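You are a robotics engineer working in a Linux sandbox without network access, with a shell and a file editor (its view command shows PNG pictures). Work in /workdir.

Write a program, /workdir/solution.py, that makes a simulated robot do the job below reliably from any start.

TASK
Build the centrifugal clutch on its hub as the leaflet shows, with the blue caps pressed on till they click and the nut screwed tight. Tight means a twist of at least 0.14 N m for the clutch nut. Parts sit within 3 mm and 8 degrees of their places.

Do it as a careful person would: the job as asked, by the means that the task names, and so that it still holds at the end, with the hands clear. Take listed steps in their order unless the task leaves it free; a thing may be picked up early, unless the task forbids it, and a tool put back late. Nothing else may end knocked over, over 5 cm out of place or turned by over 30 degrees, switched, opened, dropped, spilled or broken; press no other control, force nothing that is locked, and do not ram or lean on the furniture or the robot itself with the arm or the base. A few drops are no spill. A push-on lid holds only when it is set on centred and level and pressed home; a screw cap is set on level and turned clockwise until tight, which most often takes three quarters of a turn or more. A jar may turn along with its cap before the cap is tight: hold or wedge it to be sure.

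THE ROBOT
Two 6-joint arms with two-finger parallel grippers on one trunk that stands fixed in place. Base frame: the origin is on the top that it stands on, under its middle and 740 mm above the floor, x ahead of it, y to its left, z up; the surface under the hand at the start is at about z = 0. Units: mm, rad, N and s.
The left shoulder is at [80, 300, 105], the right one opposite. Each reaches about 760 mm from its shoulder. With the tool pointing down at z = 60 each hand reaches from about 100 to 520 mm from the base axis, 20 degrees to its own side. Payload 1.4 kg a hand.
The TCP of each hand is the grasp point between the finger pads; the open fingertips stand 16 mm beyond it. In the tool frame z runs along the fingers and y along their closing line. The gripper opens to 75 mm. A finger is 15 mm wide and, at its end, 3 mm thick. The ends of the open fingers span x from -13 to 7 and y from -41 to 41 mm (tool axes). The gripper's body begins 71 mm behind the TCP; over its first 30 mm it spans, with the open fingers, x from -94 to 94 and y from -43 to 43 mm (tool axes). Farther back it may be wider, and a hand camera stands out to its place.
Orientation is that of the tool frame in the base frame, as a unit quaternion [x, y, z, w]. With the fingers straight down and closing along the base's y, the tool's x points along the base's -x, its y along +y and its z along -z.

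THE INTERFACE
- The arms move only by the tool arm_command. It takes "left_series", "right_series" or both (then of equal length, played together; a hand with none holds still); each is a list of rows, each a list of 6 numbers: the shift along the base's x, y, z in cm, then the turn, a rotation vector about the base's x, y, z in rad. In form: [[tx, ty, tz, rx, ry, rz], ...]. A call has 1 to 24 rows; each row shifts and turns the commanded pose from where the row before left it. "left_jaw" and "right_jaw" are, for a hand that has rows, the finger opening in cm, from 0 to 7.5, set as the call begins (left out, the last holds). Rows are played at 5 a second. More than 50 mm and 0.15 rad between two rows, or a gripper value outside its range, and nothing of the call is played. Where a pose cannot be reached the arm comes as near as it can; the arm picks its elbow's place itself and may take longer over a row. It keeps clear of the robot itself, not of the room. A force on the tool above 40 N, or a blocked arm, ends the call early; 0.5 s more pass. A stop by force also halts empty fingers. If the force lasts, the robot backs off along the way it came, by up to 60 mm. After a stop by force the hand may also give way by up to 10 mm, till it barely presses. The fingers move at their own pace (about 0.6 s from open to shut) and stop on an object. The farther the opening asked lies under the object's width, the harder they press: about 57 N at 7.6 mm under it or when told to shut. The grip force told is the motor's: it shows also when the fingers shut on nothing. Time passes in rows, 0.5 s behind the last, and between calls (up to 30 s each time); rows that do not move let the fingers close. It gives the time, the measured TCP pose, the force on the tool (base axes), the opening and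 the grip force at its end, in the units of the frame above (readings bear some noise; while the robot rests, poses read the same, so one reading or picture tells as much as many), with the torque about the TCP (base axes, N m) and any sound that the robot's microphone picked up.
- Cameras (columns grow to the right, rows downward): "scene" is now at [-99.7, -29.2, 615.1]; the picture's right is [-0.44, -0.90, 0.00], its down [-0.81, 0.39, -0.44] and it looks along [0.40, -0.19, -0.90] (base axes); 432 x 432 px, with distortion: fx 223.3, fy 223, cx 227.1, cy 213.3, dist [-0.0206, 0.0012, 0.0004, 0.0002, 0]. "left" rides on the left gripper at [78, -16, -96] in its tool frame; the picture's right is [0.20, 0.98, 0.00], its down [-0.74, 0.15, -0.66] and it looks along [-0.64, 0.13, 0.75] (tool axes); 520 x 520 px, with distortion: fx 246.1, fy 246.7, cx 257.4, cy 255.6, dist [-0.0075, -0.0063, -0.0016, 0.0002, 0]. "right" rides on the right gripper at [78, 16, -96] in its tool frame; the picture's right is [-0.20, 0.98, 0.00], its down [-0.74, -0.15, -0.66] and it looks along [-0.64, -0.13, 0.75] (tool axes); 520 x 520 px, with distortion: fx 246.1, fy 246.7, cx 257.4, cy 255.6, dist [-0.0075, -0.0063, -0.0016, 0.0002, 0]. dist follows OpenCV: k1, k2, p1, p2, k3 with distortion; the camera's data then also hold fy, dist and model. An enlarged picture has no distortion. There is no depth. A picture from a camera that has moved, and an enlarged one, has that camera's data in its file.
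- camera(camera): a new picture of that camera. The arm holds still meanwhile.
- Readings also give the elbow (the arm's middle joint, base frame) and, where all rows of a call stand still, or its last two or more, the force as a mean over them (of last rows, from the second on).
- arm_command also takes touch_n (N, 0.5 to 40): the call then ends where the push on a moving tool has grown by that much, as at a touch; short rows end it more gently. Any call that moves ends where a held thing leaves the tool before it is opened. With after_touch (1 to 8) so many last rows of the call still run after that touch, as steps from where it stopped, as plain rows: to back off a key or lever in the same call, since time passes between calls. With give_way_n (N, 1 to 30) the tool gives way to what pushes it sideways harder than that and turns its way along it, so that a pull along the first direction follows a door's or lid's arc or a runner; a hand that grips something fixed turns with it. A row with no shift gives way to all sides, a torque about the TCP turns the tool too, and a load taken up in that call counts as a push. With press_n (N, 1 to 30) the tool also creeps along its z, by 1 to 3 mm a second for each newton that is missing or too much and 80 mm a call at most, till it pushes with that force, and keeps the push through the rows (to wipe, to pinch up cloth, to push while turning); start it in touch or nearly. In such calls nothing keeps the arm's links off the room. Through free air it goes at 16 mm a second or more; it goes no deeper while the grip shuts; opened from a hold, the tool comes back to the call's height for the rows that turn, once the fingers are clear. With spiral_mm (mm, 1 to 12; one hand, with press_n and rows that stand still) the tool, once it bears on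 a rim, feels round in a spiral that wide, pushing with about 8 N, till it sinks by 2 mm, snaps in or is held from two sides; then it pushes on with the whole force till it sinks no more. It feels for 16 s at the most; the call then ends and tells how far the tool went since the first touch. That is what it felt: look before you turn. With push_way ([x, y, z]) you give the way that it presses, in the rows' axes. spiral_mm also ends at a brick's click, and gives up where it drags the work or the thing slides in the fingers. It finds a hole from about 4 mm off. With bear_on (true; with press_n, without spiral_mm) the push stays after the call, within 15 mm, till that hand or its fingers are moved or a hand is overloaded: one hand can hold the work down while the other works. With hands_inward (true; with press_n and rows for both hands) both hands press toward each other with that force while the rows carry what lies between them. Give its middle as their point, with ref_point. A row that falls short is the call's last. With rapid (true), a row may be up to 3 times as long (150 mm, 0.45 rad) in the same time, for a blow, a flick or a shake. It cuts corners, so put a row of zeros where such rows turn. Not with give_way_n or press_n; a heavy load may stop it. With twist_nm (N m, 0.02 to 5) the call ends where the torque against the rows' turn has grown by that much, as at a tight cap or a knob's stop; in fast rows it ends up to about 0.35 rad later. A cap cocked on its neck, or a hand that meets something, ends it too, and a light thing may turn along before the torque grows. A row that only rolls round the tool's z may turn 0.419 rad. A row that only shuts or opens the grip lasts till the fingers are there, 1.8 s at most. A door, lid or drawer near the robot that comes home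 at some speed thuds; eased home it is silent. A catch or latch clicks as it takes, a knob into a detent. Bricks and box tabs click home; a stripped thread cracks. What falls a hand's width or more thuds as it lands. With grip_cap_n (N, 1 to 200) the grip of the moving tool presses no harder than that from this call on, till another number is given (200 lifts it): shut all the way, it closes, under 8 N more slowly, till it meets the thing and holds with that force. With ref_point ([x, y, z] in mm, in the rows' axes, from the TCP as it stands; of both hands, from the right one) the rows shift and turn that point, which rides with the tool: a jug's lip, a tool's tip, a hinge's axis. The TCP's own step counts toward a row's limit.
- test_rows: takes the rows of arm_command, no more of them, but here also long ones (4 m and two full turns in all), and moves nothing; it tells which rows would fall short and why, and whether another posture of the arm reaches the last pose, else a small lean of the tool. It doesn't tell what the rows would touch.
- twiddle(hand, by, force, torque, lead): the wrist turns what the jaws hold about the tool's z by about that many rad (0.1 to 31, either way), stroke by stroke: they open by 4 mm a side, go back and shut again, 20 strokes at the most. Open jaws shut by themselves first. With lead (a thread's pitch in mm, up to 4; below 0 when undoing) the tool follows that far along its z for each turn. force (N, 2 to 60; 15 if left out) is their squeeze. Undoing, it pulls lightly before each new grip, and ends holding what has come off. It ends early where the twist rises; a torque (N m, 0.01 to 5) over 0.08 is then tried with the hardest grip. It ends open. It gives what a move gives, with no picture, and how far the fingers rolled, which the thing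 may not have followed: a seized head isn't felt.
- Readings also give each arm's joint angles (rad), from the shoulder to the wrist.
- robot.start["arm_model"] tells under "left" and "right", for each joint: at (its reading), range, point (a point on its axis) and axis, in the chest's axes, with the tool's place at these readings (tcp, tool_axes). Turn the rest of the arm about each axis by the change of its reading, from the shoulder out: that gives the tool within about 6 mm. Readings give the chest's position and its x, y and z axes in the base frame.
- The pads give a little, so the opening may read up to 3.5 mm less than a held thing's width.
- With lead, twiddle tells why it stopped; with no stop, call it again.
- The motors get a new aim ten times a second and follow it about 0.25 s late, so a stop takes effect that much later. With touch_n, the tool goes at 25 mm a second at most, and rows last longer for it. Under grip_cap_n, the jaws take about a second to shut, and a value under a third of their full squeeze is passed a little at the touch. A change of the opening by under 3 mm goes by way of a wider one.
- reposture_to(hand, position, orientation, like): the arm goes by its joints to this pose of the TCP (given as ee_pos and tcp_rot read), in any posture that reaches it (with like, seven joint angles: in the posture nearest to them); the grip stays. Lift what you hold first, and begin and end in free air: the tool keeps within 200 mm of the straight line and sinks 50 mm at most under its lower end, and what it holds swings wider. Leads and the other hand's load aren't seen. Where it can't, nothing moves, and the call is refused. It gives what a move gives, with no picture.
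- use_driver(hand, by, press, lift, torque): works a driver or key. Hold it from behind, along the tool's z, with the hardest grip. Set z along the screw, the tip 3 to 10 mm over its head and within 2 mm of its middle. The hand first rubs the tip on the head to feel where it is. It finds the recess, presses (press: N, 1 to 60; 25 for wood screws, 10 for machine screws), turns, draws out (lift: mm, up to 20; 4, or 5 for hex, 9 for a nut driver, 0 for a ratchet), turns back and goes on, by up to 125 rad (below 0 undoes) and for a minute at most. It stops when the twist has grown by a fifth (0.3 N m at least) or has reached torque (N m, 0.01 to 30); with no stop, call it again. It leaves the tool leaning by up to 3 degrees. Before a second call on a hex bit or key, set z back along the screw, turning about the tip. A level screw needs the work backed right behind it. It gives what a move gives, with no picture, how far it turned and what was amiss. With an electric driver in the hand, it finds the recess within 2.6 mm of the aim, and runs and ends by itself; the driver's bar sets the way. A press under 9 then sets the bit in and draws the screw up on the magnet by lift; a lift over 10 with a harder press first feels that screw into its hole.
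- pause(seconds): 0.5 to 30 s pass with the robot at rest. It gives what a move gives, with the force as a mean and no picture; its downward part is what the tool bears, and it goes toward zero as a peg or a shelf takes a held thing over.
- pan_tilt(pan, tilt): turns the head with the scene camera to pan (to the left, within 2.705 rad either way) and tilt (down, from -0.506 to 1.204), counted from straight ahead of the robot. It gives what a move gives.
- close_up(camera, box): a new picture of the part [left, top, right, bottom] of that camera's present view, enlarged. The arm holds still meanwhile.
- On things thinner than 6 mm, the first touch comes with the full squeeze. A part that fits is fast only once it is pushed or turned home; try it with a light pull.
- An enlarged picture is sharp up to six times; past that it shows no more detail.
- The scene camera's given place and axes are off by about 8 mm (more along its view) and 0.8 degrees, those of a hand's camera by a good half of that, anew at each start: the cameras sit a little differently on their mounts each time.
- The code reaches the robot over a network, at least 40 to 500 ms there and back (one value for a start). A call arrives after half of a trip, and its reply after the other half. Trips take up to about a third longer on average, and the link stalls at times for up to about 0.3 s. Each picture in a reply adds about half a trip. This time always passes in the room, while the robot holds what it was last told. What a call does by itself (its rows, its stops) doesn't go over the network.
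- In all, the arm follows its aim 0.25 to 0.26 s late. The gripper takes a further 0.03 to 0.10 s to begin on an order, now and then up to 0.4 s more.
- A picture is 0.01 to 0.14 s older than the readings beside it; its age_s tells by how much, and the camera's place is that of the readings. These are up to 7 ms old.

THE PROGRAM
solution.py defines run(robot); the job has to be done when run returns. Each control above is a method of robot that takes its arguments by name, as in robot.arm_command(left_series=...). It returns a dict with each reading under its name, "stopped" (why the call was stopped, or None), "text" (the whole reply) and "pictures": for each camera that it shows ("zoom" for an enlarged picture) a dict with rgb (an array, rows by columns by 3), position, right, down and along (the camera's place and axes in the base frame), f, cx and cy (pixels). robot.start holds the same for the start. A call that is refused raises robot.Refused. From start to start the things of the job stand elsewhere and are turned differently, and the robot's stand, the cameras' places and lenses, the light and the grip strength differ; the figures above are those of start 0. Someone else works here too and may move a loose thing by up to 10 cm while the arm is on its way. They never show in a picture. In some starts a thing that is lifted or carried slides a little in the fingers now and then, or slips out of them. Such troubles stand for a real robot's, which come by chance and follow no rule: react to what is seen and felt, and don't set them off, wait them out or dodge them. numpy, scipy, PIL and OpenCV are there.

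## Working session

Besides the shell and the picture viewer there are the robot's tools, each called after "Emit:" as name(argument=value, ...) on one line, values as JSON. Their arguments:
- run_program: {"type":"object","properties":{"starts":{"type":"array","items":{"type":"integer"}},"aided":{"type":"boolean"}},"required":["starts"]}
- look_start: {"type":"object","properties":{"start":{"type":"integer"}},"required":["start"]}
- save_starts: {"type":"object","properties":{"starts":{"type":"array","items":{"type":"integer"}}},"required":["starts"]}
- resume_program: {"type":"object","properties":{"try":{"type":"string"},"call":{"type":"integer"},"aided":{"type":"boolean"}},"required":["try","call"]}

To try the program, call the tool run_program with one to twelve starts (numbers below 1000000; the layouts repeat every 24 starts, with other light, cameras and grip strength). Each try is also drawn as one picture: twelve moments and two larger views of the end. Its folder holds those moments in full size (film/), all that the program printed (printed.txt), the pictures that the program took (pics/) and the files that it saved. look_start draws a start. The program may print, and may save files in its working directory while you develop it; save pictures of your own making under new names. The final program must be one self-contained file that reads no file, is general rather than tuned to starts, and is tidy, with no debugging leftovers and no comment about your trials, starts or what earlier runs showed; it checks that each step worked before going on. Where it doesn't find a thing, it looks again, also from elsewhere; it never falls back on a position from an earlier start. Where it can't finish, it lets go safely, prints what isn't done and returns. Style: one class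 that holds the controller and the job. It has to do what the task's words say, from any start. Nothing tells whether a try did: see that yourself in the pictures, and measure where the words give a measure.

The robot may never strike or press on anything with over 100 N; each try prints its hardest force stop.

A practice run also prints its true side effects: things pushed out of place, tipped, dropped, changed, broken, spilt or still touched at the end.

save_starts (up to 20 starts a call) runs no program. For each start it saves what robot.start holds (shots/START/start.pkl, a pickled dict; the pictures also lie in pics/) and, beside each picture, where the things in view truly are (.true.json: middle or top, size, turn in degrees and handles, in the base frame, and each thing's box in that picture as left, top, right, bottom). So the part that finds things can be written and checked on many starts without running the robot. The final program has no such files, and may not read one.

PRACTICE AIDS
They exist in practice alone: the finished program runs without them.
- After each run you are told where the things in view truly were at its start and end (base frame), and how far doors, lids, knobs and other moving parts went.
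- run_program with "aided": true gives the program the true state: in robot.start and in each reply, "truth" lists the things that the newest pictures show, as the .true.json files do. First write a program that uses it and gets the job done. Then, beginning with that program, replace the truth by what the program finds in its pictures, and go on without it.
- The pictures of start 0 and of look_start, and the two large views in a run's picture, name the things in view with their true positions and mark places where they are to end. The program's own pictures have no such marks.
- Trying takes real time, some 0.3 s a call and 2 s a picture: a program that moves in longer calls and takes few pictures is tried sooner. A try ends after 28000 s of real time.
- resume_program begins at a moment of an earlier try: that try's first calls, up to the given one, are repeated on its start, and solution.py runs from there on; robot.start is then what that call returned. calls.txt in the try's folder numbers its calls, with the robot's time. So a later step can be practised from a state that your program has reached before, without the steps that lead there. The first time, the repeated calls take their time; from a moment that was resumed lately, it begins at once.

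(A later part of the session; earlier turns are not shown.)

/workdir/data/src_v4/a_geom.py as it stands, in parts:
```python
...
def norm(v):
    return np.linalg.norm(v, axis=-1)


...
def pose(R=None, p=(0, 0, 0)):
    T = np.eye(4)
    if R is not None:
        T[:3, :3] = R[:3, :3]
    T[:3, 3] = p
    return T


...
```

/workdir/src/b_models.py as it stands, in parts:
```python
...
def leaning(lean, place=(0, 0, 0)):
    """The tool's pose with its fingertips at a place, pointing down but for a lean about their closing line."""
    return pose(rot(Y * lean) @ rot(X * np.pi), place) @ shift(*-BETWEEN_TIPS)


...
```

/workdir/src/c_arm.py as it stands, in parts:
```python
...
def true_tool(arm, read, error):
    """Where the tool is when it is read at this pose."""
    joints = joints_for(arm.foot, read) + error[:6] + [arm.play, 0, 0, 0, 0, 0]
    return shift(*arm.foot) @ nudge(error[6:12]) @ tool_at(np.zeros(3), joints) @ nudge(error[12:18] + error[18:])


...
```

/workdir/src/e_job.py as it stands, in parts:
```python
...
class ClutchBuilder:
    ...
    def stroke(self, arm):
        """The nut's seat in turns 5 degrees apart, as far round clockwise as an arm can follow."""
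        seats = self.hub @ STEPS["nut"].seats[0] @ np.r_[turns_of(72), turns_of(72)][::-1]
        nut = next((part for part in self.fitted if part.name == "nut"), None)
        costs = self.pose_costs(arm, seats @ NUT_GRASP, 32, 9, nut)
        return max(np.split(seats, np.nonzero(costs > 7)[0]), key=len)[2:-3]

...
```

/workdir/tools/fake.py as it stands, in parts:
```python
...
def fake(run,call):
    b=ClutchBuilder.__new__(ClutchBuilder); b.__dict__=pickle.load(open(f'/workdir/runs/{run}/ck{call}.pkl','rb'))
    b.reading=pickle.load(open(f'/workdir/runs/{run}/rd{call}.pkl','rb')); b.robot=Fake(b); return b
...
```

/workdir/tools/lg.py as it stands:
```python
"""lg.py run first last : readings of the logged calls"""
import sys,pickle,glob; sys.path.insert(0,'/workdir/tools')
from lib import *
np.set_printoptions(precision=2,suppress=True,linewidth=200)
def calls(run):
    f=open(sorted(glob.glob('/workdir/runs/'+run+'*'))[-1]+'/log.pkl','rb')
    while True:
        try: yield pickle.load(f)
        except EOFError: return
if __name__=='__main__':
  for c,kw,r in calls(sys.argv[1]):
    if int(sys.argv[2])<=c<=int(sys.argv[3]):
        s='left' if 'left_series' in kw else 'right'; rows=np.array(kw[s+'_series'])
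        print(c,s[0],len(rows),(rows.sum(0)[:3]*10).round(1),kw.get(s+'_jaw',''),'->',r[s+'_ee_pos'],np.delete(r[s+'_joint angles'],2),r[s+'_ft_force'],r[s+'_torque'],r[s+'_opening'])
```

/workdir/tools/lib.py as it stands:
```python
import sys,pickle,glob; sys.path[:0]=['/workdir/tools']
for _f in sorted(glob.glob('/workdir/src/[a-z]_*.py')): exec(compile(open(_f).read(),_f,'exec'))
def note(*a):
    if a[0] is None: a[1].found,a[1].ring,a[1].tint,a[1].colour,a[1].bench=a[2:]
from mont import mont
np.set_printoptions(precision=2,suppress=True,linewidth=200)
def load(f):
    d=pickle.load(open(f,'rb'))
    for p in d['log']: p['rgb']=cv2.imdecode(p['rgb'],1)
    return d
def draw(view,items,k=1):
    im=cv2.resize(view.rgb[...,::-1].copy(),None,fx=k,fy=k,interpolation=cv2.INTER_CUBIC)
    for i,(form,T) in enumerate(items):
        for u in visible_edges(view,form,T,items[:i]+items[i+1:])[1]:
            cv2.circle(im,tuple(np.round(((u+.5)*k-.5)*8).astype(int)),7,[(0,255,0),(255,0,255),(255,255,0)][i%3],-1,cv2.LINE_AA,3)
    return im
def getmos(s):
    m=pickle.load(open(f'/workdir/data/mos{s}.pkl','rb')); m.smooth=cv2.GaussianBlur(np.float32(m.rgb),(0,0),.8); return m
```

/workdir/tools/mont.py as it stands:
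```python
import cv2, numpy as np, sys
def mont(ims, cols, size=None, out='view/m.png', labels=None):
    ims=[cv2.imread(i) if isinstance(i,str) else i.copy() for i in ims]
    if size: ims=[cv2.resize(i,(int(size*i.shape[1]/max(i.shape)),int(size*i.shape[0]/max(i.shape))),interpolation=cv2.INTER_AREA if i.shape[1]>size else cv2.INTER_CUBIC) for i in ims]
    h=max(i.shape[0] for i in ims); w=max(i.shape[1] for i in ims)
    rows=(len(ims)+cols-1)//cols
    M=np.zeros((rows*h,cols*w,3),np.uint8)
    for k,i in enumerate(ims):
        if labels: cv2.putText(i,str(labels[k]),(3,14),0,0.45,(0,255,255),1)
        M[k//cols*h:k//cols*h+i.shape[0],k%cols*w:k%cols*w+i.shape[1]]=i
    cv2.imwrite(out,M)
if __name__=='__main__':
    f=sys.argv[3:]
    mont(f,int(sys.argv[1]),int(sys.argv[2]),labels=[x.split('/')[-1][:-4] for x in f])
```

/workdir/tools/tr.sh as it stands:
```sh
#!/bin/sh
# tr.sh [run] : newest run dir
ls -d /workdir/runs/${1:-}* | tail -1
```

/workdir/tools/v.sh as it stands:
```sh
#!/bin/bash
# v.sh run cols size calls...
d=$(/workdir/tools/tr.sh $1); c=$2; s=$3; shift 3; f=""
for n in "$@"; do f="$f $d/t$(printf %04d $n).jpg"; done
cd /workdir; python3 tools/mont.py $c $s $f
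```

```bash
cd /workdir && awk '$1>=270 && $1<=296' runs/047_start111/trace.txt; python3 tools/lg.py 047_start111 284 293; echo;  awk '$1>=180 && $1<=210' runs/047_start112/trace.txt; cat tools/fake.py
```

```text
270 lag [-0.2 0.1 -1.2 0.4 -0.5 -0.1]
271 sight 5.2 0.93 0.98 [-2.1 1.4 -0.6 -0.0 0.0 0.3]
273 sight 1.6 0.84 0.96 [-0.2 0.0 0.3 -0.0 -0.0 -0.1]
274 pick shoe [-0.1 -0.3 -0.4 -0.0 0.1 0.2]
275 grip 28.80 47.10
277 load 0.82 0.83 [0.7 -0.8 1.0 -0.5 0.3 -0.1]
278 lag [0.6 -3.4 7.9 0.8 0.6 -0.3]
279 load 0.82 0.83 [0.0 -0.1 -0.3 0.2 -0.3 -0.1]
280 sight 1.4 0.88 0.58 [-1.1 0.1 -0.3 -0.2 -0.0 -0.1]
282 load 0.80 0.83 [-0.0 0.0 -0.1 0.1 -0.1 -0.0]
283 sight 0.6 0.80 0.57 [0.2 -0.1 0.6 -0.1 0.1 0.1]
286 settled [-0.3 0.7 -0.7 0.3 -0.5 -0.4]
287 lowered 51.10 46.71 [0.5 -2.2 -1.2] 28.80
288 lowered 47.60 43.14 [1.3 -2.6 0.4] 28.80
290 TEXT arm_command stopped in row 2 (left hand): the force on the tool passed its limit at 43 N (the readings are from after the stop); the commanded pose is now the measured one
290 lag [-1.2 5.4 -1.2 -1.2 -1.3 -1.6]
290 TROUBLE the left arm was stopped: stopped in row 2 (left hand): the force on the tool passed its limit at 43 N (the readings are from after the stop); the commanded pose is now the measured one
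292 lag [-1.2 -0.1 -2.0 -0.5 0.1 0.6]
293 lag [1.9 -0.2 0.2 0.2 0.9 0.4]
294 lag [1.3 -0.9 -1.7 0.2 -0.3 0.2]
295 sight 1.5 0.81 0.57 [0.4 0.9 -0.4 -0.0 -0.0 0.0]
296 sight 2.5 0.91 0.77 [0.1 1.9 -0.7 0.4 0.2 0.1]
296 INSPECT shoe [1.8 0.3 -0.6] 0.48
296 CK t=555 clock 506.80
296 PLAN plate 2.03 2.03
284 l 1 [-0.   0.7 -0.3]  -> [341.4, -46.7, 80.8] [ 0.93  0.73  0.98  1.38  1.42 -1.28] [1.1, -2.9, -1.1] [-0.01, -0.04, -0.02] 28.8
285 l 1 [-0.   0.7 -0.3]  -> [341.6, -45.2, 81.0] [ 0.93  0.73  0.99  1.38  1.42 -1.28] [4.6, -6.0, 1.2] [0.0, 0.0, 0.02] 28.8
286 l 1 [-0.2 -0.5 -0.5]  -> [341.4, -45.9, 80.1] [ 0.93  0.73  0.99  1.38  1.42 -1.28] [0.8, -2.8, 0.3] [0.06, 0.01, -0.01] 28.8
287 l 4 [  0.   0. -11.]  -> [341.4, -45.6, 69.5] [ 0.93  0.72  1.05  1.32  1.42 -1.28] [0.5, -2.2, -1.2] [0.03, 0.0, 0.02] 28.8
288 l 2 [ 0.   0.  -4.5]  -> [342.0, -47.0, 65.9] [ 0.93  0.72  1.06  1.31  1.42 -1.28] [1.3, -2.6, 0.4] [0.07, 0.05, 0.01] 28.8
289 l 1 [ 1.8 -1.3  2.5]  -> [342.1, -46.9, 66.6] [ 0.93  0.72  1.06  1.31  1.42 -1.28] [-0.3, -1.0, -1.2] [0.01, -0.02, 0.0] 28.8
290 l 2 [0. 0. 0.] 3.28 -> [345.7, -51.0, 67.3] [ 0.92  0.72  1.06  1.28  1.41 -1.25] [0.5, 0.1, -1.2] [0.16, 0.32, 0.06] 40.0
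291 l 1 [ 0.  0. -0.]  -> [345.7, -50.9, 67.4] [ 0.92  0.72  1.06  1.28  1.41 -1.25] [1.9, -1.7, 1.1] [0.18, 0.43, 0.03] 40.0
292 l 5 [-0.4 -0.  30.1]  -> [344.7, -51.6, 99.6] [ 0.92  0.73  0.92  1.41  1.41 -1.26] [-1.7, 1.5, -1.1] [-0.07, 0.04, 0.0] 40.2
293 l 24 [ -5.3 352.1 424.3]  -> [340.0, 300.3, 522.1] [-0.01 -0.59  1.54  0.42  1.56 -0.01] [0.6, -1.2, 4.4] [0.05, -0.03, 0.08] 40.2

180 lag [-1.4 0.7 1.0 -0.2 0.3 0.0]
181 lag [-0.9 1.6 -1.2 -0.4 -0.6 0.0]
182 sight 5.2 0.78 1.00 [1.9 -6.9 0.6 0.3 1.0 -0.0]
184 sight 1.7 0.77 1.00 [0.5 -0.3 0.3 0.0 0.1 -0.0]
186 pick damper [0.1 0.1 0.9 -0.1 -0.0 -0.1]
187 grip 11.00 20.90
189 load 0.56 0.58 [0.9 0.0 3.8 -0.2 1.3 0.0]
190 lag [0.6 -0.8 -2.4 0.9 0.6 -0.1]
191 sight 2.0 0.83 0.76 [5.1 0.9 0.4 1.2 -0.7 0.3]
193 load 0.62 0.58 [0.2 0.1 0.2 0.1 -0.1 -0.0]
194 sight 0.7 0.77 0.57 [0.9 -0.5 1.4 0.2 0.1 0.1]
196 load 0.62 0.58 [0.0 0.0 0.0 -0.0 0.0 -0.0]
197 sight 0.4 0.78 0.57 [0.1 -0.2 0.4 0.1 -0.0 -0.1]
199 load 0.61 0.58 [-0.0 -0.0 -0.0 -0.0 0.0 0.0]
200 sight 0.4 0.78 0.57 [-0.4 0.1 0.0 0.1 0.1 0.1]
200 TROUBLE the left arm cannot hold the damper level over its seat
201 lag [0.0 0.0 1.3 -0.9 -0.5 0.0]
202 SETDOWN 1.43 3.48 [-0.3 0.0 -1.0] [1.8 -5.0 6.1]
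205 lag [2.0 0.5 5.2 0.1 0.7 -0.0]
206 lag [-2.8 -0.7 0.8 0.2 -0.4 0.1]
207 lag [-0.5 -0.1 -1.9 -0.4 -0.7 -0.1]
208 sight 1.5 0.85 0.76 [-0.5 0.2 -0.4 0.0 0.4 0.0]
209 sight 2.5 0.11 1.00 [0.1 -5.1 2.7 -0.5 0.5 -0.0]
210 lag [3.3 -0.1 -1.1 0.2 0.7 0.1]
"""builder from a checkpoint with a perfect fake robot"""
import sys,pickle; sys.path.insert(0,'/workdir/tools')
import lib
from lib import *
np.set_printoptions(precision=2,suppress=True,linewidth=170)
class Fake:
    Refused=KeyError
    def __init__(s,b): s.b=b; s.cmd={a.side:a.aim.copy() for a in b.arms}; s.way=[]
    def arm_command(s,**kw):
        r=dict(s.b.reading); r['stopped']=None; r['text']=''
        for side in s.cmd:
            A=s.cmd[side]
            for row in kw.get(side+'_series',[]):
                A=pose(rot(np.array(row[3:]))@A[:3,:3],A[:3,3]+10*np.array(row[:3])); s.way.append((side,A))
            s.cmd[side]=A; r[side+'_ee_pos']=A[:3,3]; r[side+'_tcp_rot']=Rotation.from_matrix(A[:3,:3]).as_quat()
        return r
    def close_up(s,**kw): raise StopIteration
def fake(run,call):
    b=ClutchBuilder.__new__(ClutchBuilder); b.__dict__=pickle.load(open(f'/workdir/runs/{run}/ck{call}.pkl','rb'))
    b.reading=pickle.load(open(f'/workdir/runs/{run}/rd{call}.pkl','rb')); b.robot=Fake(b); return b
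def showway(b):
    for side,A in b.robot.way:
        a=[x for x in b.arms if x.side==side][0]
        print(side[0],A[:3,3].round(0),joints_for(a.foot,A),joints_for(a.foot,true_tool(a,A,a.error)),'%.0f'%body_gap(a,A,b.opening(a)))
```

```bash
cd /workdir && cat > /tmp/op.py <<'E'
import sys; sys.path.insert(0,'/workdir/tools')
from lg import *
for run in ['047_start111','047_start109','047_start113']:
    prev=None
    for c,kw,r in calls(run):
        s='left' if 'left_series' in kw else 'right'
        if s+'_jaw' in kw and prev is not None and kw.get('grip_cap_n')==200:
            print(run[-3:],c,len(kw[s+'_series']),'from',prev[s+'_opening'],'asked %.1f'%(10*kw[s+'_jaw']),'got',r[s+'_opening'],'dt %.2f'%(r['clock']-prev['clock']),'moved',(np.array(r[s+'_ee_pos'])-prev[s+'_ee_pos']).round(1))
        prev=r
E
python3 /tmp/op.py
```

```text
111 53 2 from 10.8 asked 17.0 got 16.8 dt 1.70 moved [ 0.  -0.1  1.7]
111 88 2 from 10.8 asked 17.0 got 17.0 dt 1.50 moved [-1.6 -0.1  0.2]
111 112 2 from 10.3 asked 17.0 got 17.2 dt 1.50 moved [ 0.3 -0.3  0. ]
111 134 2 from 10.8 asked 17.0 got 17.0 dt 1.70 moved [ 0.5  1.3 -0.1]
111 165 2 from 10.8 asked 17.0 got 16.8 dt 1.60 moved [ 0.8 -0.8 -0.5]
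111 193 2 from 10.8 asked 17.0 got 16.8 dt 1.60 moved [-0.3  0.3 -0.7]
111 221 2 from 29.2 asked 33.2 got 33.1 dt 1.40 moved [0.6 1.  2.4]
111 251 2 from 29.2 asked 33.2 got 33.4 dt 1.40 moved [-0.9 -0.5  0.1]
111 267 2 from 29.2 asked 40.5 got 40.2 dt 1.60 moved [ 0.1  1.1 -0.6]
111 290 2 from 28.8 asked 32.8 got 40.0 dt 1.30 moved [ 3.6 -4.1  0.7]
111 323 2 from 46.7 asked 53.6 got 53.6 dt 1.70 moved [ 0.3 -0.3 -0.1]
111 345 2 from 12.0 asked 18.2 got 17.9 dt 1.70 moved [ 0.5  1.3 -0.2]
111 375 2 from 12.2 asked 18.2 got 18.2 dt 1.70 moved [ 0.4 -0.2 -0.7]
111 411 2 from 12.2 asked 18.2 got 18.2 dt 2.00 moved [ 0.3 -0.1 -0.2]
111 441 2 from 21.4 asked 27.8 got 27.4 dt 1.60 moved [-0.1 -0.2 -1.1]
111 462 2 from 42.3 asked 55.5 got 55.2 dt 1.60 moved [1.8 5.7 5. ]
111 505 2 from 42.3 asked 49.5 got 49.2 dt 1.50 moved [ 3.7 -4.6 11.7]
111 531 2 from 26.5 asked 33.0 got 33.4 dt 1.40 moved [-0.1 -0.1 -0.1]
111 566 2 from 18.4 asked 24.0 got 24.4 dt 1.40 moved [-0.7 -0.6  0. ]
111 571 1 from 24.4 asked 32.0 got 32.2 dt 1.20 moved [-0.8  0.2  0.6]
111 727 1 from 32.0 asked 32.0 got 32.0 dt 1.20 moved [0. 0. 0.]
111 767 2 from 18.2 asked 32.0 got 32.2 dt 1.60 moved [-0.1 -0.1 -0.2]
109 54 2 from 10.9 asked 17.0 got 16.8 dt 1.10 moved [-1.2 -1.7 -0.9]
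109 78 2 from 10.5 asked 17.0 got 16.7 dt 1.40 moved [0.2 0.1 0.1]
109 107 2 from 10.7 asked 17.0 got 16.7 dt 1.20 moved [-0.7 -0.3  0.1]
109 146 2 from 10.4 asked 17.0 got 17.3 dt 1.40 moved [0.  0.2 0.2]
109 170 2 from 11.1 asked 17.0 got 17.0 dt 1.20 moved [-0.3 -0.1  0.2]
109 192 2 from 10.4 asked 17.0 got 17.3 dt 1.10 moved [-0.3  0.4  0. ]
109 228 2 from 29.2 asked 33.2 got 33.2 dt 1.00 moved [-0.3  0.4  1.3]
109 254 2 from 29.2 asked 33.2 got 33.2 dt 1.60 moved [-0.8 -0.4  0.4]
109 277 2 from 29.2 asked 33.2 got 33.2 dt 1.00 moved [1.1 0.4 0.9]
109 306 2 from 46.6 asked 53.6 got 53.6 dt 1.00 moved [-0.3  0.3  0. ]
109 333 2 from 12.2 asked 18.2 got 18.2 dt 1.70 moved [0.5 0.3 0.3]
109 367 2 from 12.1 asked 18.2 got 18.0 dt 1.20 moved [ 0.5  0.1 -0.9]
109 402 2 from 12.1 asked 18.2 got 18.0 dt 1.50 moved [-1.1 -1.   0.3]
109 436 2 from 21.4 asked 27.8 got 27.4 dt 1.30 moved [ 0.9 -1.1 -0.1]
109 466 2 from 42.3 asked 49.5 got 49.3 dt 1.30 moved [1.3 0.7 1.9]
109 485 2 from 26.9 asked 39.0 got 38.8 dt 1.30 moved [ 0.8 -0.6  0.1]
109 510 2 from 26.9 asked 33.0 got 32.8 dt 1.20 moved [-0.2 -0.2 -1.2]
109 543 2 from 18.4 asked 24.0 got 24.5 dt 1.20 moved [ 0.  -0.1  0.1]
109 549 1 from 24.5 asked 32.0 got 32.5 dt 1.10 moved [ 0.1  0.  -0.1]
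109 619 2 from 18.2 asked 32.0 got 32.1 dt 1.40 moved [ 0.3 -0.3  0.1]
113 57 2 from 11.0 asked 17.0 got 16.9 dt 1.40 moved [ 1.5  0.8 -0.3]
113 85 2 from 11.0 asked 17.0 got 16.9 dt 1.40 moved [-0.9 -0.8  0.2]
113 107 2 from 10.8 asked 17.0 got 16.7 dt 1.20 moved [ 0.4 -0.6 -0.3]
113 132 2 from 11.0 asked 17.0 got 16.9 dt 1.40 moved [ 0.6 -0.2  1.1]
113 158 2 from 10.4 asked 17.0 got 17.5 dt 1.20 moved [ 0.3 -1.   1.1]
113 186 2 from 10.4 asked 23.0 got 23.4 dt 1.20 moved [ 0.4 -0.1 -0.1]
113 219 2 from 10.4 asked 17.0 got 17.5 dt 1.40 moved [ 0.5 -0.3 -0.1]
113 244 2 from 29.2 asked 33.2 got 33.1 dt 1.20 moved [0.8 0.8 0.6]
113 278 2 from 28.8 asked 32.8 got 32.8 dt 1.20 moved [-0.1  0.9  2.4]
113 305 2 from 29.3 asked 33.3 got 33.3 dt 1.40 moved [1.2 0.3 1.2]
113 329 2 from 46.3 asked 53.6 got 53.3 dt 1.40 moved [ 0.6  0.7 -0.3]
113 356 2 from 12.2 asked 18.2 got 18.2 dt 1.20 moved [ 0.6 -0.7  0.2]
113 392 2 from 12.1 asked 18.2 got 18.0 dt 1.60 moved [0.1 0.  0. ]
113 426 2 from 12.1 asked 18.2 got 18.0 dt 1.20 moved [-0.9 -0.8 -1. ]
113 457 2 from 21.4 asked 27.8 got 27.5 dt 1.40 moved [ 0.  -0.4 -2. ]
113 483 2 from 42.3 asked 49.5 got 49.3 dt 1.40 moved [-0.1 -2.   4. ]
113 508 2 from 26.3 asked 33.0 got 33.3 dt 1.40 moved [-0.3  0.4 -0.1]
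113 546 2 from 18.2 asked 24.0 got 24.1 dt 1.40 moved [-0.7  0.6  0.2]
113 552 1 from 24.1 asked 32.0 got 32.2 dt 1.00 moved [-0.4 -0.4  0. ]
113 622 2 from 18.2 asked 32.0 got 32.2 dt 1.40 moved [0.  0.1 0.1]
```

```bash
cd /workdir && cat > /tmp/a.py <<'E'
import sys; sys.path.insert(0,'/workdir/tools')
from fake import *
from lg import calls
b=fake('047_start123',452); a=b.arms[1]
print(b.hub[:3,3], a.error/UNITS, a.knows_hub, np.sqrt(np.diag(a.doubt))/UNITS)
b2=fake('047_start123',538); print(b2.arms[1].error/UNITS)
for c,kw,r in calls('047_start123'):
    if 453<=c<=471:
        s='left' if 'left_series' in kw else 'right'
        T=pose(Rotation.from_quat(r['right_tcp_rot']).as_matrix(),r['right_ee_pos'])
        t=true_tool(a,T,a.error);t2=true_tool(a,T,b2.arms[1].error)
        print(c,s,r['clock'],t[:3,3],t[:3,2],t2[:3,3],t2[:3,2])
        if c==467: print(np.cumsum(np.array(kw['right_series']),0)*[10,10,10,1,1,1])
E
python3 /tmp/a.py; awk '$1>=452 && $1<=463' runs/047_start123/trace.txt; ls runs/047_start123/film
```

```text
[314.88 168.38   0.  ] [ 0.    0.65  0.2   0.    0.    0.    0.    0.    0.    0.   -1.    0.    1.3   0.   -0.8   0.    0.15 -0.3   0.    0.    0.    0.    0.    0.  ] False [ 1.2   0.4   0.5   2.3   1.5   2.3  10.    7.    2.    0.3   0.3   0.1   0.5   0.5   0.5   0.3   0.3   0.2   0.9   0.9   0.9   0.3   0.3   0.25]
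[  0.28  -0.39  -0.83   3.59  -0.61  -2.59   8.57 -15.34   3.88   1.17  -0.79   0.     1.25  -0.02  -1.05  -0.06   0.19  -0.32   0.     0.     0.    -0.     0.     0.  ]
453 left 543.4 [ 338.65 -300.88  521.87] [0.98 0.   0.22] [ 337.71 -323.42  521.34] [0.98 0.02 0.19]
454 right 547.2 [260.71  42.12 205.21] [ 0.26  0.44 -0.86] [261.24  13.86 222.77] [ 0.23  0.45 -0.86]
456 right 551.0 [ 451.85 -158.44   71.46] [ 0.48  0.23 -0.85] [ 451.78 -174.28   84.75] [ 0.45  0.26 -0.86]
458 right 553.1 [ 447.96 -174.91   65.88] [ 0.49  0.23 -0.84] [ 448.17 -190.22   78.57] [ 0.46  0.26 -0.85]
460 right 554.9 [ 450.71 -174.26   53.28] [ 0.5   0.24 -0.83] [ 451.35 -189.14   65.87] [ 0.47  0.27 -0.84]
461 right 555.8 [ 450.61 -174.16   53.28] [ 0.5   0.24 -0.83] [ 451.26 -189.05   65.85] [ 0.47  0.26 -0.84]
462 right 556.7 [ 450.41 -173.37   53.56] [ 0.5   0.24 -0.83] [ 451.08 -188.27   66.11] [ 0.47  0.27 -0.84]
463 right 557.6 [ 450.21 -172.87   53.46] [ 0.5   0.24 -0.83] [ 450.88 -187.78   66.01] [ 0.47  0.27 -0.84]
464 right 559.2 [ 450.01 -172.47   53.66] [ 0.5   0.24 -0.83] [ 450.68 -187.4    66.22] [ 0.47  0.27 -0.84]
465 right 560.9 [ 438.11 -177.08   57.14] [ 0.45  0.23 -0.87] [ 438.36 -192.26   70.16] [ 0.41  0.25 -0.87]
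467 right 565.6 [344.91 148.56 152.86] [ 0.4   0.35 -0.85] [345.   121.96 174.59] [ 0.37  0.36 -0.86]
[[  -6.71   -2.76   11.48   -0.01    0.06    0.01]
 [  -5.7    -1.96   41.41   -0.01    0.06    0.01]
 [  -4.67   -1.15   71.4    -0.01    0.06    0.01]
 [  -3.63   -0.33  101.44   -0.01    0.06    0.01]
 [   1.29   32.1   104.95   -0.01    0.05    0.05]
 [   3.1    65.75  107.64   -0.01    0.04    0.1 ]
 [   1.61  100.27  109.5    -0.      0.03    0.15]
 [  -3.3   135.32  110.54    0.      0.02    0.2 ]
 [ -11.74  170.51  110.8     0.01    0.02    0.25]
 [ -23.75  205.45  110.27    0.02    0.01    0.3 ]
 [ -39.33  239.75  109.      0.02    0.      0.34]
 [ -58.45  273.    106.99    0.03   -0.      0.39]
 [ -81.01  304.81  104.28    0.04   -0.01    0.44]
 [-106.87  334.79  100.9     0.05   -0.01    0.49]
 [-135.86  362.59   96.87    0.06   -0.01    0.54]
 [-135.94  362.44   94.19    0.06   -0.01    0.54]
 [-135.97  362.39   93.29    0.06   -0.01    0.54]
 [-135.97  362.39   93.29    0.06   -0.01    0.54]]
468 right 566.7 [347.81 146.07 152.53] [ 0.41  0.34 -0.85] [347.86 119.51 174.24] [ 0.38  0.35 -0.86]
469 right 570.1 [193.03 -30.63  58.83] [ 0.13  0.45 -0.88] [196.47 -51.74  74.24] [ 0.1   0.45 -0.89]
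470 right 572.5 [201.07 -11.81  52.2 ] [ 0.17  0.53 -0.83] [204.78 -32.06  67.15] [ 0.14  0.54 -0.83]
471 right 573.4 [202.55 -11.08  53.7 ] [ 0.17  0.54 -0.82] [206.22 -31.36  68.62] [ 0.15  0.54 -0.83]
452 sight 2.5 0.81 0.87 [-0.0 -0.3 0.7 0.0 0.0 0.0]
452 INSPECT bearing [0.2 -0.3 0.6] 0.05
452 CK t=687 clock 537.70
452 PLAN drum 1.42 1.42
453 lag [-1.3 1.1 0.1 -0.1 0.2 0.3]
454 lag [-1.2 2.2 -2.2 0.3 -0.8 -0.2]
455 sight 21.7 0.76 0.33 [25.7 15.6 -19.2 0.4 -1.2 -2.9]
456 lag [0.6 1.6 -2.8 -0.0 0.1 -0.2]
457 sight 6.5 0.63 1.00 [-7.3 -12.3 21.6 0.3 -1.0 -0.5]
459 sight 3.4 0.62 0.98 [0.7 0.4 -0.0 -0.2 -0.0 0.6]
463 pick drum [-1.1 -0.7 0.3 -0.0 -0.6 0.1]
00_0s.png
01_45s.png
02_84s.png
03_121s.png
04_174s.png
05_245s.png
06_376s.png
07_508s.png
08_645s.png
09_759s.png
10_889s.png
11_908s.png
```

```bash
cd /workdir && tools/v.sh 047_start123 3 520 455 457 459; awk '$1>=490 && $1<=538' runs/047_start123/trace.txt | grep -v lag
```

```text
490 SURVEY 3 
497 SURVEY 2 
504 SURVEY 2 
512 close drum 0.74 0 -> 0.74 0 0.79 1.00 1.00 0.27
512 SURVEY 3 drum 0.74h
512 PLAN drum 1.37 1.37
514 sight 5.1 0.69 1.00 [0.6 -2.0 -0.6 -0.3 -0.0 -0.1]
516 sight 1.5 0.67 0.99 [0.1 0.6 0.1 0.2 -0.0 0.0]
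518 pick drum [0.5 -0.5 -0.4 -0.1 -0.4 0.1]
519 grip 42.30 58.10
521 load 0.67 0.95 [0.3 0.1 -0.1 0.3 -0.3 0.0]
523 load 0.63 0.95 [0.3 0.1 0.1 0.1 -0.2 -0.0]
524 sight 1.4 0.95 0.13 [-0.4 -2.7 1.0 0.1 -0.2 -0.1]
526 load 0.60 0.95 [-0.1 0.0 0.0 -0.0 0.1 0.0]
527 sight 0.9 0.93 0.14 [1.2 -0.2 0.3 0.1 -0.2 0.3]
530 settled [0.2 -0.4 -0.3 0.0 -0.3 -0.2]
531 lowered 85.40 78.76 [0.1 -0.2 -4.0] 42.30
532 lowered 54 47.31 [-0.1 -0.6 -3.7] 42.30
533 lowered 41.30 40.34 [1.3 -0.7 1.7] 42.30
537 sight 1.1 0.93 0.13 [0.3 -0.5 -0.2 0.1 0.1 0.1]
538 sight 2.5 0.66 0.87 [-0.3 1.0 -1.1 0.1 0.1 0.1]
538 INSPECT drum [-0.8 0.5 -1.1] 0.14
538 CK t=832 clock 644.60
538 PLAN washer 3.25 3.25
```

View /workdir/view/m.png

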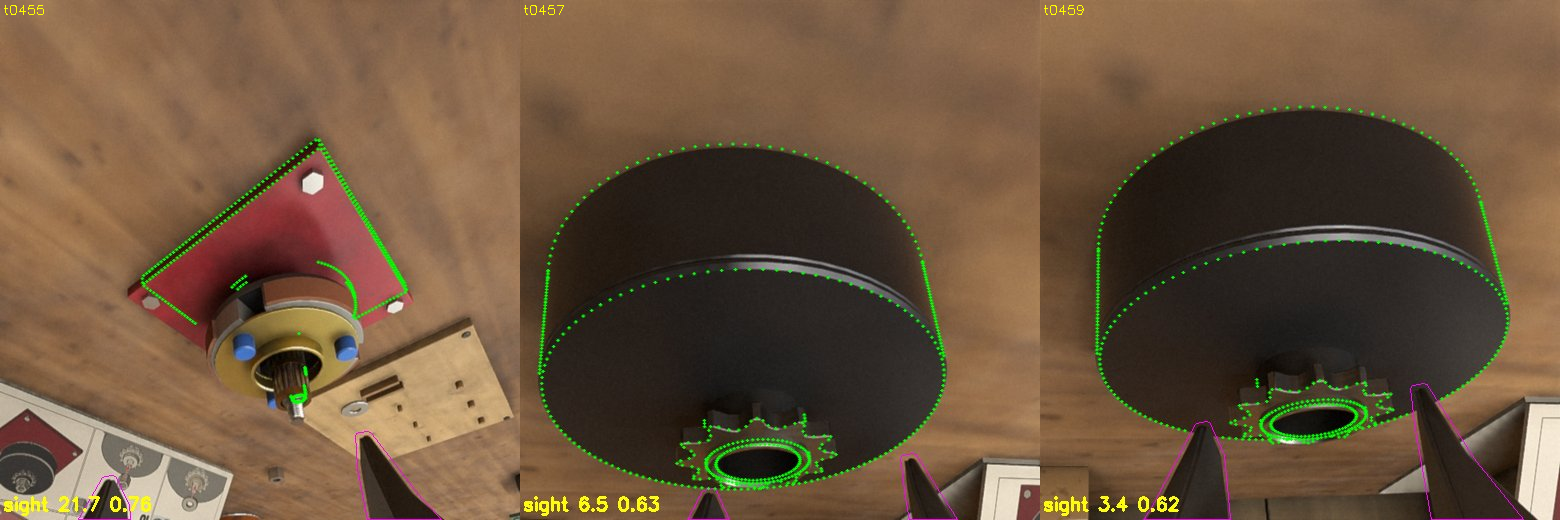

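```bash
cd /workdir && cat > /tmp/a.py <<'E'
import sys,glob; sys.path.insert(0,'/workdir/tools')
from fake import *
for d in sorted(glob.glob('/workdir/runs/04[67]*')):
    run=d.split('/')[-1]; ck=max(int(f.split('ck')[-1][:-4]) for f in glob.glob(d+'/ck*.pkl'))
    try: b=fake(run,ck)
    except Exception as e: print(run,e); continue
    b.loose=[]
    out=[]
    for a in b.arms:
        o=[]
        for lean in (0,-8,8,-16,16):
            lib.NUT_GRASP=KINDS["nut"].grips[0] @ leaning(lean*DEG)
            o.append(len(b.stroke(a))*5)
        out.append('%s d=%.0f e4=%.1f %s'%(a.side[0],norm((a.foot-b.hub[:3,3])[:2]),a.error[3]/DEG,o))
    print(run,int(run.split('start')[1])%24,b.hub[:2,3].round(),*out)
E
python3 /tmp/a.py; python3 tools/lg.py 047_start112 186 201
```

```text
046_start100 4 [ 309. -386.] l d=729 e4=0.0 [0, 0, 0, 0, 0] r d=263 e4=2.3 [230, 240, 220, 80, 210]
046_start101 5 [308. -31.] l d=414 e4=-0.7 [25, 20, 175, 20, 160] r d=366 e4=-1.3 [225, 45, 215, 30, 195]
046_start102 6 [ 298. -142.] l d=502 e4=5.4 [0, 0, 0, 0, 0] r d=285 e4=-2.9 [230, 75, 220, 45, 210]
046_start104 8 [310. -88.] l d=461 e4=-1.6 [0, 0, 0, 5, 105] r d=327 e4=-4.9 [230, 40, 220, 35, 185]
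046_start105 9 [321.  72.] l d=347 e4=-2.4 [225, 50, 220, 40, 200] r d=454 e4=2.5 [15, 20, 130, 20, 145]
046_start107 11 [320.  80.] l d=340 e4=-1.6 [230, 55, 220, 40, 205] r d=460 e4=0.9 [0, 10, 0, 10, 130]
046_start108 12 [316.  76.] l d=340 e4=7.1 [225, 235, 215, 80, 210] r d=455 e4=-0.3 [0, 5, 0, 10, 130]
046_start96 0 [ 298. -116.] l d=479 e4=2.8 [0, 0, 0, 0, 0] r d=301 e4=-1.4 [225, 90, 220, 55, 215]
046_start99 3 [311. 156.] l d=290 e4=1.1 [230, 240, 220, 80, 210] r d=521 e4=1.7 [0, 0, 0, 0, 0]
047_start109 13 [305. -80.] l d=453 e4=1.9 [0, 5, 0, 10, 130] r d=329 e4=1.5 [225, 235, 215, 60, 210]
047_start110 14 [280. 318.] l d=221 e4=-0.3 [240, 250, 225, 260, 210] r d=656 e4=0.0 [0, 0, 0, 0, 0]
047_start111 15 [312. -34.] l d=418 e4=-0.6 [30, 20, 180, 25, 160] r d=366 e4=-3.2 [80, 35, 215, 30, 180]
047_start112 16 [ 300. -128.] l d=491 e4=-4.1 [0, 0, 0, 0, 0] r d=295 e4=1.2 [230, 240, 220, 65, 210]
047_start113 17 [ 313. -128.] l d=497 e4=0.9 [0, 0, 0, 0, 0] r d=306 e4=4.2 [230, 240, 220, 85, 210]
047_start114 18 [311. 168.] l d=283 e4=1.3 [230, 240, 220, 80, 210] r d=531 e4=0.0 [0, 0, 0, 0, 0]
047_start116 20 [311. -44.] l d=426 e4=-1.1 [15, 20, 155, 15, 150] r d=359 e4=2.1 [225, 65, 220, 45, 210]
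047_start119 23 [ 314. -126.] l d=496 e4=-1.0 [0, 0, 0, 0, 0] r d=307 e4=-2.3 [225, 80, 220, 50, 210]
047_start123 3 [315. 168.] l d=287 e4=1.1 [230, 240, 220, 75, 210] r d=533 e4=3.6 [0, 0, 0, 0, 0]
047_start129 9 [299.  60.] l d=339 e4=-2.5 [225, 50, 215, 40, 200] r d=432 e4=2.8 [15, 20, 140, 20, 150]
047_start97 1 [310.  65.] l d=343 e4=2.6 [225, 100, 220, 60, 210] r d=442 e4=0.0 [0, 10, 65, 15, 135]
186 l 1 [-1.2 -0.4 -1. ]  -> [424.9, 125.3, 14.4] [ 0.45  0.56  1.54  0.86  1.56 -0.06] [0.8, 0.1, 0.4] [0.02, 0.01, -0.05] 23.2
187 l 1 [0. 0. 0.] 0.0 -> [423.7, 124.7, 13.5] [ 0.45  0.56  1.53  0.86  1.55 -0.06] [-4.1, 2.6, 0.5] [0.01, 0.01, -0.01] 11.0
188 l 4 [ 0.  0. 14.]  -> [423.3, 125.5, 23.6] [ 0.45  0.56  1.5   0.91  1.55 -0.06] [1.2, 1.3, -0.4] [-0.02, 0.0, -0.01] 11.0
190 l 17 [-133.5 -262.9  100.9]  -> [289.9, -138.4, 131.6] [1.08 0.76 0.76 1.47 1.81 1.87] [-0.6, 3.1, 0.2] [-0.04, 0.02, 0.0] 11.0
192 l 5 [  2.9   1.9 -63. ]  -> [293.2, -137.2, 69.4] [1.08 0.92 0.69 1.51 1.83 1.87] [-2.2, 4.0, 0.6] [-0.02, -0.06, 0.0] 11.0
195 l 5 [0.9 0.2 1.1]  -> [293.2, -137.4, 69.5] [1.08 0.92 0.69 1.51 1.83 1.87] [-1.5, 1.5, -0.6] [0.0, -0.02, 0.01] 11.0
198 l 5 [ 0.2 -0.1  0.2]  -> [293.2, -137.4, 69.5] [1.08 0.92 0.69 1.51 1.83 1.87] [-2.2, 1.8, -0.6] [-0.01, -0.01, -0.01] 11.0
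201 l 24 [-126.1   71.2  -36.3]  -> [167.9, -65.4, 32.3] [ 1.29  0.44  1.65  0.85  1.57 -0.09] [0.1, 1.0, 0.0] [0.03, 0.03, 0.0] 11.0
```

```bash
cd /workdir && awk '$1>=346 && $1<=360' runs/047_start110/trace.txt | cut -c1-200; python3 tools/lg.py 047_start110 347 365;  awk '$1>=354 && $1<=392' runs/047_start119/trace.txt | cut -c1-200; python3 tools/lg.py 047_start119 355 392; python3 tools/lg.py 047_start119 423 431; python3 tools/lg.py 047_start119 456 468
```

```text
346 sight 2.5 0.87 0.82 [1.0 -0.1 -0.1 -0.3 0.0 0.2]
346 INSPECT shoe [-0.9 0.2 -0.3] 0.34
346 CK t=574 clock 383.90
346 PLAN shoe 7.32 7.32
348 lag [0.9 1.3 -2.2 0.2 0.3 0.2]
349 sight 5.2 0.91 0.91 [-0.3 0.9 -0.1 0.2 0.9 0.0]
351 sight 1.7 0.77 0.96 [0.3 -0.4 0.4 0.2 0.6 0.1]
352 pick shoe [-0.0 -0.4 0.3 -0.2 -0.3 -0.2]
353 grip 31.70 45.00
355 load 0.76 0.88 [1.9 -0.3 0.4 0.4 0.4 2.2]
356 TEXT arm_command left hand out of reach, approached as far as the arm can: row 2 (row 2: the arm would meet the robot's body; short by 8.0 mm and 0.017 rad)
356 lag [-278.8 -22.6 -18.0 -3.9 -1.6 18.0]
357 TEXT arm_command left hand out of reach, approached as far as the arm can: row 1 (row 1: the arm would meet the robot's body; short by 31.0 mm and 0.052 rad)
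357 lag [-279.0 -22.7 -18.1 -4.0 -1.6 18.1]
358 TEXT arm_command left hand out of reach, approached as far as the arm can: row 1 (row 1: the arm would meet the robot's body; short by 32.0 mm and 0.052 rad)
358 lag [-279.0 -22.6 -18.1 -4.0 -1.6 18.1]
358 LAG [0.0 0.0 0.0 0.0 0.0 0.0]
359 TROUBLE the left arm does not get to its goal
360 TEXT arm_command left hand out of reach, approached as far as the arm can: row 1 (row 1: the arm would meet the robot's body; short by 5.0 mm and 0.0 rad)
360 lag [60.6 -156.6 21.3 -34.8 1.0 88.5]
347 l 24 [-107.4 -117.    47.4]  -> [117.4, 191.5, 142.8] [ 1.35 -0.32  2.06  1.52  1.81  0.19] [-0.3, 2.4, -1.5] [-0.03, 0.04, 0.06] 33.5
348 l 18 [-73.7 -35.2 -83.9]  -> [42.7, 155.2, 59.9] [ 2.15 -0.05  2.28  1.24  1.8  -0.65] [-0.8, -2.5, 1.3] [-0.01, -0.01, 0.02] 33.5
350 l 3 [ -0.1   1.3 -25.7] 4.05 -> [42.1, 156.8, 34.8] [ 2.15 -0.01  2.35  1.13  1.8  -0.65] [-0.2, 0.8, 1.7] [0.01, -0.03, -0.04] 40.6
352 l 3 [ -0.8  -0.5 -13.3]  -> [41.5, 156.4, 20.6] [ 2.15  0.04  2.37  1.07  1.79 -0.65] [-0.5, 0.2, 1.5] [-0.01, -0.02, 0.0] 40.6
353 l 1 [0. 0. 0.] 0.0 -> [41.6, 156.5, 20.4] [ 2.15  0.04  2.37  1.07  1.79 -0.65] [0.3, 1.3, 1.6] [-0.09, 0.12, 0.01] 31.7
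354 l 4 [ 0.  0. 14.]  -> [39.9, 156.1, 30.3] [ 2.15  0.02  2.34  1.11  1.78 -0.65] [0.5, 0.1, -2.0] [-0.01, 0.01, 0.0] 31.7
356 l 12 [241.4 139.2  98.5]  -> [61.4, 147.6, 46.0] [ 2.   -0.06  2.32  1.16  1.78 -0.76] [-1.9, -0.7, -2.8] [-0.08, 0.0, 0.03] 31.7
357 l 11 [221.7 147.6  87.4]  -> [61.2, 147.6, 46.0] [ 2.   -0.06  2.32  1.16  1.78 -0.76] [-0.6, 0.1, -3.0] [-0.02, 0.02, 0.01] 31.7
358 l 11 [221.9 147.6  87.4]  -> [61.2, 147.5, 46.0] [ 2.   -0.06  2.32  1.16  1.78 -0.76] [-0.2, 0.0, -1.7] [-0.03, 0.03, -0.04] 31.7
359 l 1 [-0. -0. -0.]  -> [61.2, 147.5, 46.0] [ 2.   -0.06  2.32  1.16  1.78 -0.76] [-0.4, -1.0, -2.8] [0.01, 0.0, 0.0] 31.7
360 l 17 [169.3   9.6  -8.1]  -> [61.8, 148.3, 47.7] [ 2.   -0.06  2.32  1.17  1.78 -0.76] [0.0, 0.3, -1.6] [-0.07, 0.0, 0.01] 31.7
361 l 17 [168.7   8.9  -9.8]  -> [61.8, 148.2, 47.7] [ 2.   -0.06  2.32  1.17  1.78 -0.76] [0.0, -0.7, -2.1] [-0.01, 0.02, 0.05] 31.7
362 l 17 [168.7   9.   -9.8]  -> [61.8, 148.2, 47.8] [ 2.   -0.06  2.32  1.17  1.78 -0.76] [-0.7, -0.7, -1.7] [-0.02, 0.02, 0.0] 31.7
363 l 1 [-0.  0. -0.]  -> [61.8, 148.2, 47.8] [ 2.   -0.06  2.32  1.17  1.78 -0.76] [0.0, 0.2, -1.6] [-0.06, -0.03, 0.01] 31.7
364 l 24 [147.5   7.4  20.4]  -> [61.8, 148.2, 47.8] [ 2.   -0.06  2.32  1.17  1.78 -0.76] [-0.5, 0.9, -2.1] [-0.05, -0.01, 0.02] 31.7
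365 l 24 [147.5   7.4  20.4]  -> [61.8, 148.2, 47.8] [ 2.   -0.06  2.32  1.17  1.78 -0.76] [-0.5, 0.4, -1.8] [-0.06, 0.03, 0.02] 31.7
354 sight 2.5 0.89 0.92 [1.3 -0.6 -0.2 -0.5 0.1 1.5]
354 INSPECT shoe [-0.8 0.1 -0.4] 0.45
354 CK t=603 clock 519.40
354 PLAN shoe inf 9.75
355 lag [0.9 1.1 -4.4 0.6 -0.3 0.2]
356 sight 5.1 0.85 0.98 [-1.5 -0.0 2.4 -2.4 2.6 0.3]
356 PLAN shoe inf inf
356 TROUBLE no hand can take a shoe
358 lag [-1.7 -0.7 3.2 -0.1 0.3 -0.1]
359 lag [-1.5 0.2 4.1 0.1 0.3 -0.2]
381 SURVEY 8 bearing 0.69T
381 PLAN shoe inf 11.74
382 lag [1.1 2.5 -1.1 -0.0 -0.5 0.3]
383 sight 5.1 0.85 1.00 [-1.1 1.0 0.9 0.7 0.4 -0.0]
385 sight 1.5 0.76 1.00 [0.4 -0.2 -0.2 0.1 -0.4 -0.0]
386 TEXT arm_command right hand out of reach, approached as far as the arm can: row 1 (row 1: the arm would meet the robot's body; short by 6.0 mm and 0.0 rad)
386 lag [7.7 0.8 -10.3 0.2 0.7 -0.1]
389 pick shoe [-1.5 -0.8 -4.0 0.0 0.3 0.2]
389 TROUBLE the fingers do not get round the shoe
390 TEXT arm_command the right forearm leant on something, up to 5 N
391 lag [-3.7 -1.3 1.4 -0.1 -0.3 -0.0]
392 lag [-2.1 -4.0 0.3 -0.0 -0.0 0.2]
355 r 18 [-117.1 -104.9  -32.6]  -> [156.8, -247.6, 65.3] [ 0.58  0.02  2.23  1.35  1.62 -0.04] [-0.1, 0.0, 0.7] [-0.05, 0.02, -0.01] 33.1
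357 r 1 [-0. -0.  0.]  -> [156.7, -247.7, 65.3] [ 0.58  0.02  2.23  1.35  1.62 -0.04] [0.8, 0.6, 0.4] [0.0, -0.03, -0.02] 33.1
358 r 5 [-0.2 -0.2 30.1]  -> [157.2, -248.4, 91.8] [ 0.58 -0.01  2.15  1.46  1.62 -0.04] [-0.7, 0.0, -1.0] [-0.02, -0.01, -0.02] 33.1
359 r 20 [182.2 -51.1 432.1]  -> [343.1, -299.3, 526.3] [ 0.01 -0.58  1.52  0.41  1.58 -0.  ] [0.4, 0.1, 0.2] [0.01, -0.02, -0.04] 33.1
382 r 22 [-186.4   49.9 -465.2]  -> [154.8, -247.7, 62.6] [ 0.58  0.01  2.24  1.33  1.61 -0.04] [0.6, 0.0, 0.7] [-0.05, -0.02, 0.03] 33.1
384 r 3 [  1.5  -2.5 -23.6] 4.05 -> [154.7, -249.8, 40.0] [ 0.57  0.08  2.29  1.24  1.61 -0.06] [0.2, -0.7, -0.2] [-0.03, 0.0, -0.05] 41.0
386 r 3 [  0.1   0.4 -13.5]  -> [154.1, -250.3, 38.1] [ 0.57  0.09  2.29  1.24  1.61 -0.06] [2.1, 1.5, 2.7] [-0.26, 0.33, -0.06] 41.0
387 r 1 [ 2.1  0.3 -4. ]  -> [154.1, -252.0, 36.7] [ 0.56  0.11  2.29  1.24  1.61 -0.06] [2.0, 3.5, 5.1] [-0.37, 0.41, -0.04] 41.0
388 r 1 [ 2.3  1.8 -4. ]  -> [159.2, -248.8, 29.5] [ 0.56  0.13  2.29  1.2   1.61 -0.06] [0.1, 1.0, 1.3] [-0.05, 0.03, -0.07] 41.0
389 r 1 [-2.1 -0.9 -3.2]  -> [159.4, -248.8, 28.5] [ 0.56  0.13  2.3   1.19  1.61 -0.06] [3.6, 3.4, 3.1] [-0.73, 0.85, -0.08] 41.0
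390 r 1 [3.  0.2 1.6]  -> [159.5, -249.5, 29.2] [ 0.55  0.13  2.29  1.2   1.61 -0.07] [-3.8, -1.4, 0.3] [-0.02, 0.01, -0.12] 41.0
391 r 5 [ 0.  -0.8 30.8]  -> [162.3, -249.1, 56.4] [ 0.55  0.07  2.23  1.31  1.61 -0.07] [0.7, 1.1, -0.2] [0.05, 0.02, -0.06] 41.0
392 r 22 [177.1 -50.4 467.5]  -> [339.3, -303.5, 526.0] [-0.04 -0.59  1.54  0.41  1.53  0.01] [0.0, 0.7, 2.0] [0.05, 0.06, 0.01] 41.0
423 r 10 [-10.5  16.8 -55. ] 4.05 -> [157.7, -247.6, 61.0] [ 0.57  0.04  2.23  1.33  1.61 -0.06] [0.7, 1.1, 1.0] [0.02, 0.03, -0.02] 41.0
425 r 3 [ -1.5  -2.6 -22.7] 4.05 -> [156.8, -250.9, 40.4] [ 0.59  0.06  2.3   1.23  1.65 -0.01] [0.3, -0.6, 1.2] [-0.04, 0.09, 0.02] 41.0
427 r 3 [  0.6   0.  -14.1]  -> [156.8, -250.9, 40.4] [ 0.59  0.06  2.3   1.23  1.65 -0.01] [0.0, 0.2, 2.2] [-0.06, 0.16, -0.03] 41.0
428 r 1 [-0.   0.2 -4. ]  -> [156.8, -250.9, 40.4] [ 0.59  0.06  2.3   1.23  1.65 -0.01] [0.2, 0.5, 0.5] [-0.08, 0.13, -0.01] 41.0
429 r 1 [-0.   0.2 -4. ]  -> [156.8, -250.9, 40.4] [ 0.59  0.06  2.3   1.23  1.65 -0.01] [1.2, 0.5, 2.0] [-0.08, 0.15, -0.01] 41.0
430 r 1 [-0.1  0.4 -4. ]  -> [156.8, -250.9, 40.4] [ 0.59  0.06  2.3   1.23  1.65 -0.01] [0.8, 1.4, 1.3] [-0.08, 0.2, -0.01] 41.0
431 r 1 [ 0.  0. -0.]  -> [156.8, -250.9, 40.4] [ 0.59  0.06  2.3   1.23  1.65 -0.01] [0.5, 0.0, 0.9] [-0.07, 0.19, -0.02] 41.0
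456 l 24 [-182.  -546.6 -453.9]  -> [158.3, -246.8, 68.4] [1.21 1.   0.69 1.25 1.18 1.86] [-3.3, 5.9, -1.3] [-0.03, -0.03, -0.02] 23.4
457 l 2 [-0.  -0.1 -3.7]  -> [158.1, -246.8, 65.1] [1.21 1.   0.71 1.24 1.18 1.86] [-0.2, -1.6, 0.4] [0.03, -0.01, -0.02] 23.4
459 l 3 [ -2.1   0.9 -24.2] 4.05 -> [156.7, -245.6, 43.5] [1.21 1.05 0.71 1.23 1.17 1.86] [-0.4, 1.9, 0.1] [-0.04, -0.03, -0.03] 40.6
461 l 3 [ -0.    0.  -15.6]  -> [157.6, -245.8, 28.8] [1.21 1.05 0.77 1.18 1.17 1.86] [3.1, -9.3, 1.3] [0.07, 0.11, 0.03] 40.6
462 l 1 [-1.4 -0.1 -2.8]  -> [155.4, -246.3, 24.6] [1.21 1.04 0.79 1.16 1.18 1.87] [5.4, -9.9, 1.1] [0.07, 0.1, 0.03] 40.6
463 l 1 [0. 0. 0.] 0.0 -> [155.6, -246.3, 24.5] [1.21 1.05 0.79 1.16 1.18 1.87] [-2.1, 4.8, 0.3] [-0.08, 0.0, -0.01] 31.2
464 l 4 [ 0.  0. 14.]  -> [155.8, -242.6, 27.3] [1.21 1.06 0.73 1.22 1.19 1.87] [-0.8, 1.6, -2.1] [0.02, 0.03, -0.01] 31.2
466 l 24 [-12.3 287.3  27.8]  -> [141.8, 36.0, 64.0] [ 1.46  0.48  1.59  1.4   1.76 -0.48] [0.4, -0.8, -0.1] [0.03, -0.02, 0.02] 31.2
467 l 3 [ -0.4  -0.4 -22.1]  -> [141.9, 36.4, 40.9] [ 1.46  0.51  1.65  1.32  1.76 -0.48] [-0.3, 1.1, -0.9] [0.04, 0.02, 0.04] 31.2
468 l 5 [  0.    0.  -20.5]  -> [141.9, 38.7, 25.1] [ 1.46  0.53  1.7   1.26  1.76 -0.48] [-0.2, -1.2, 1.5] [-0.02, 0.05, 0.03] 31.2
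```

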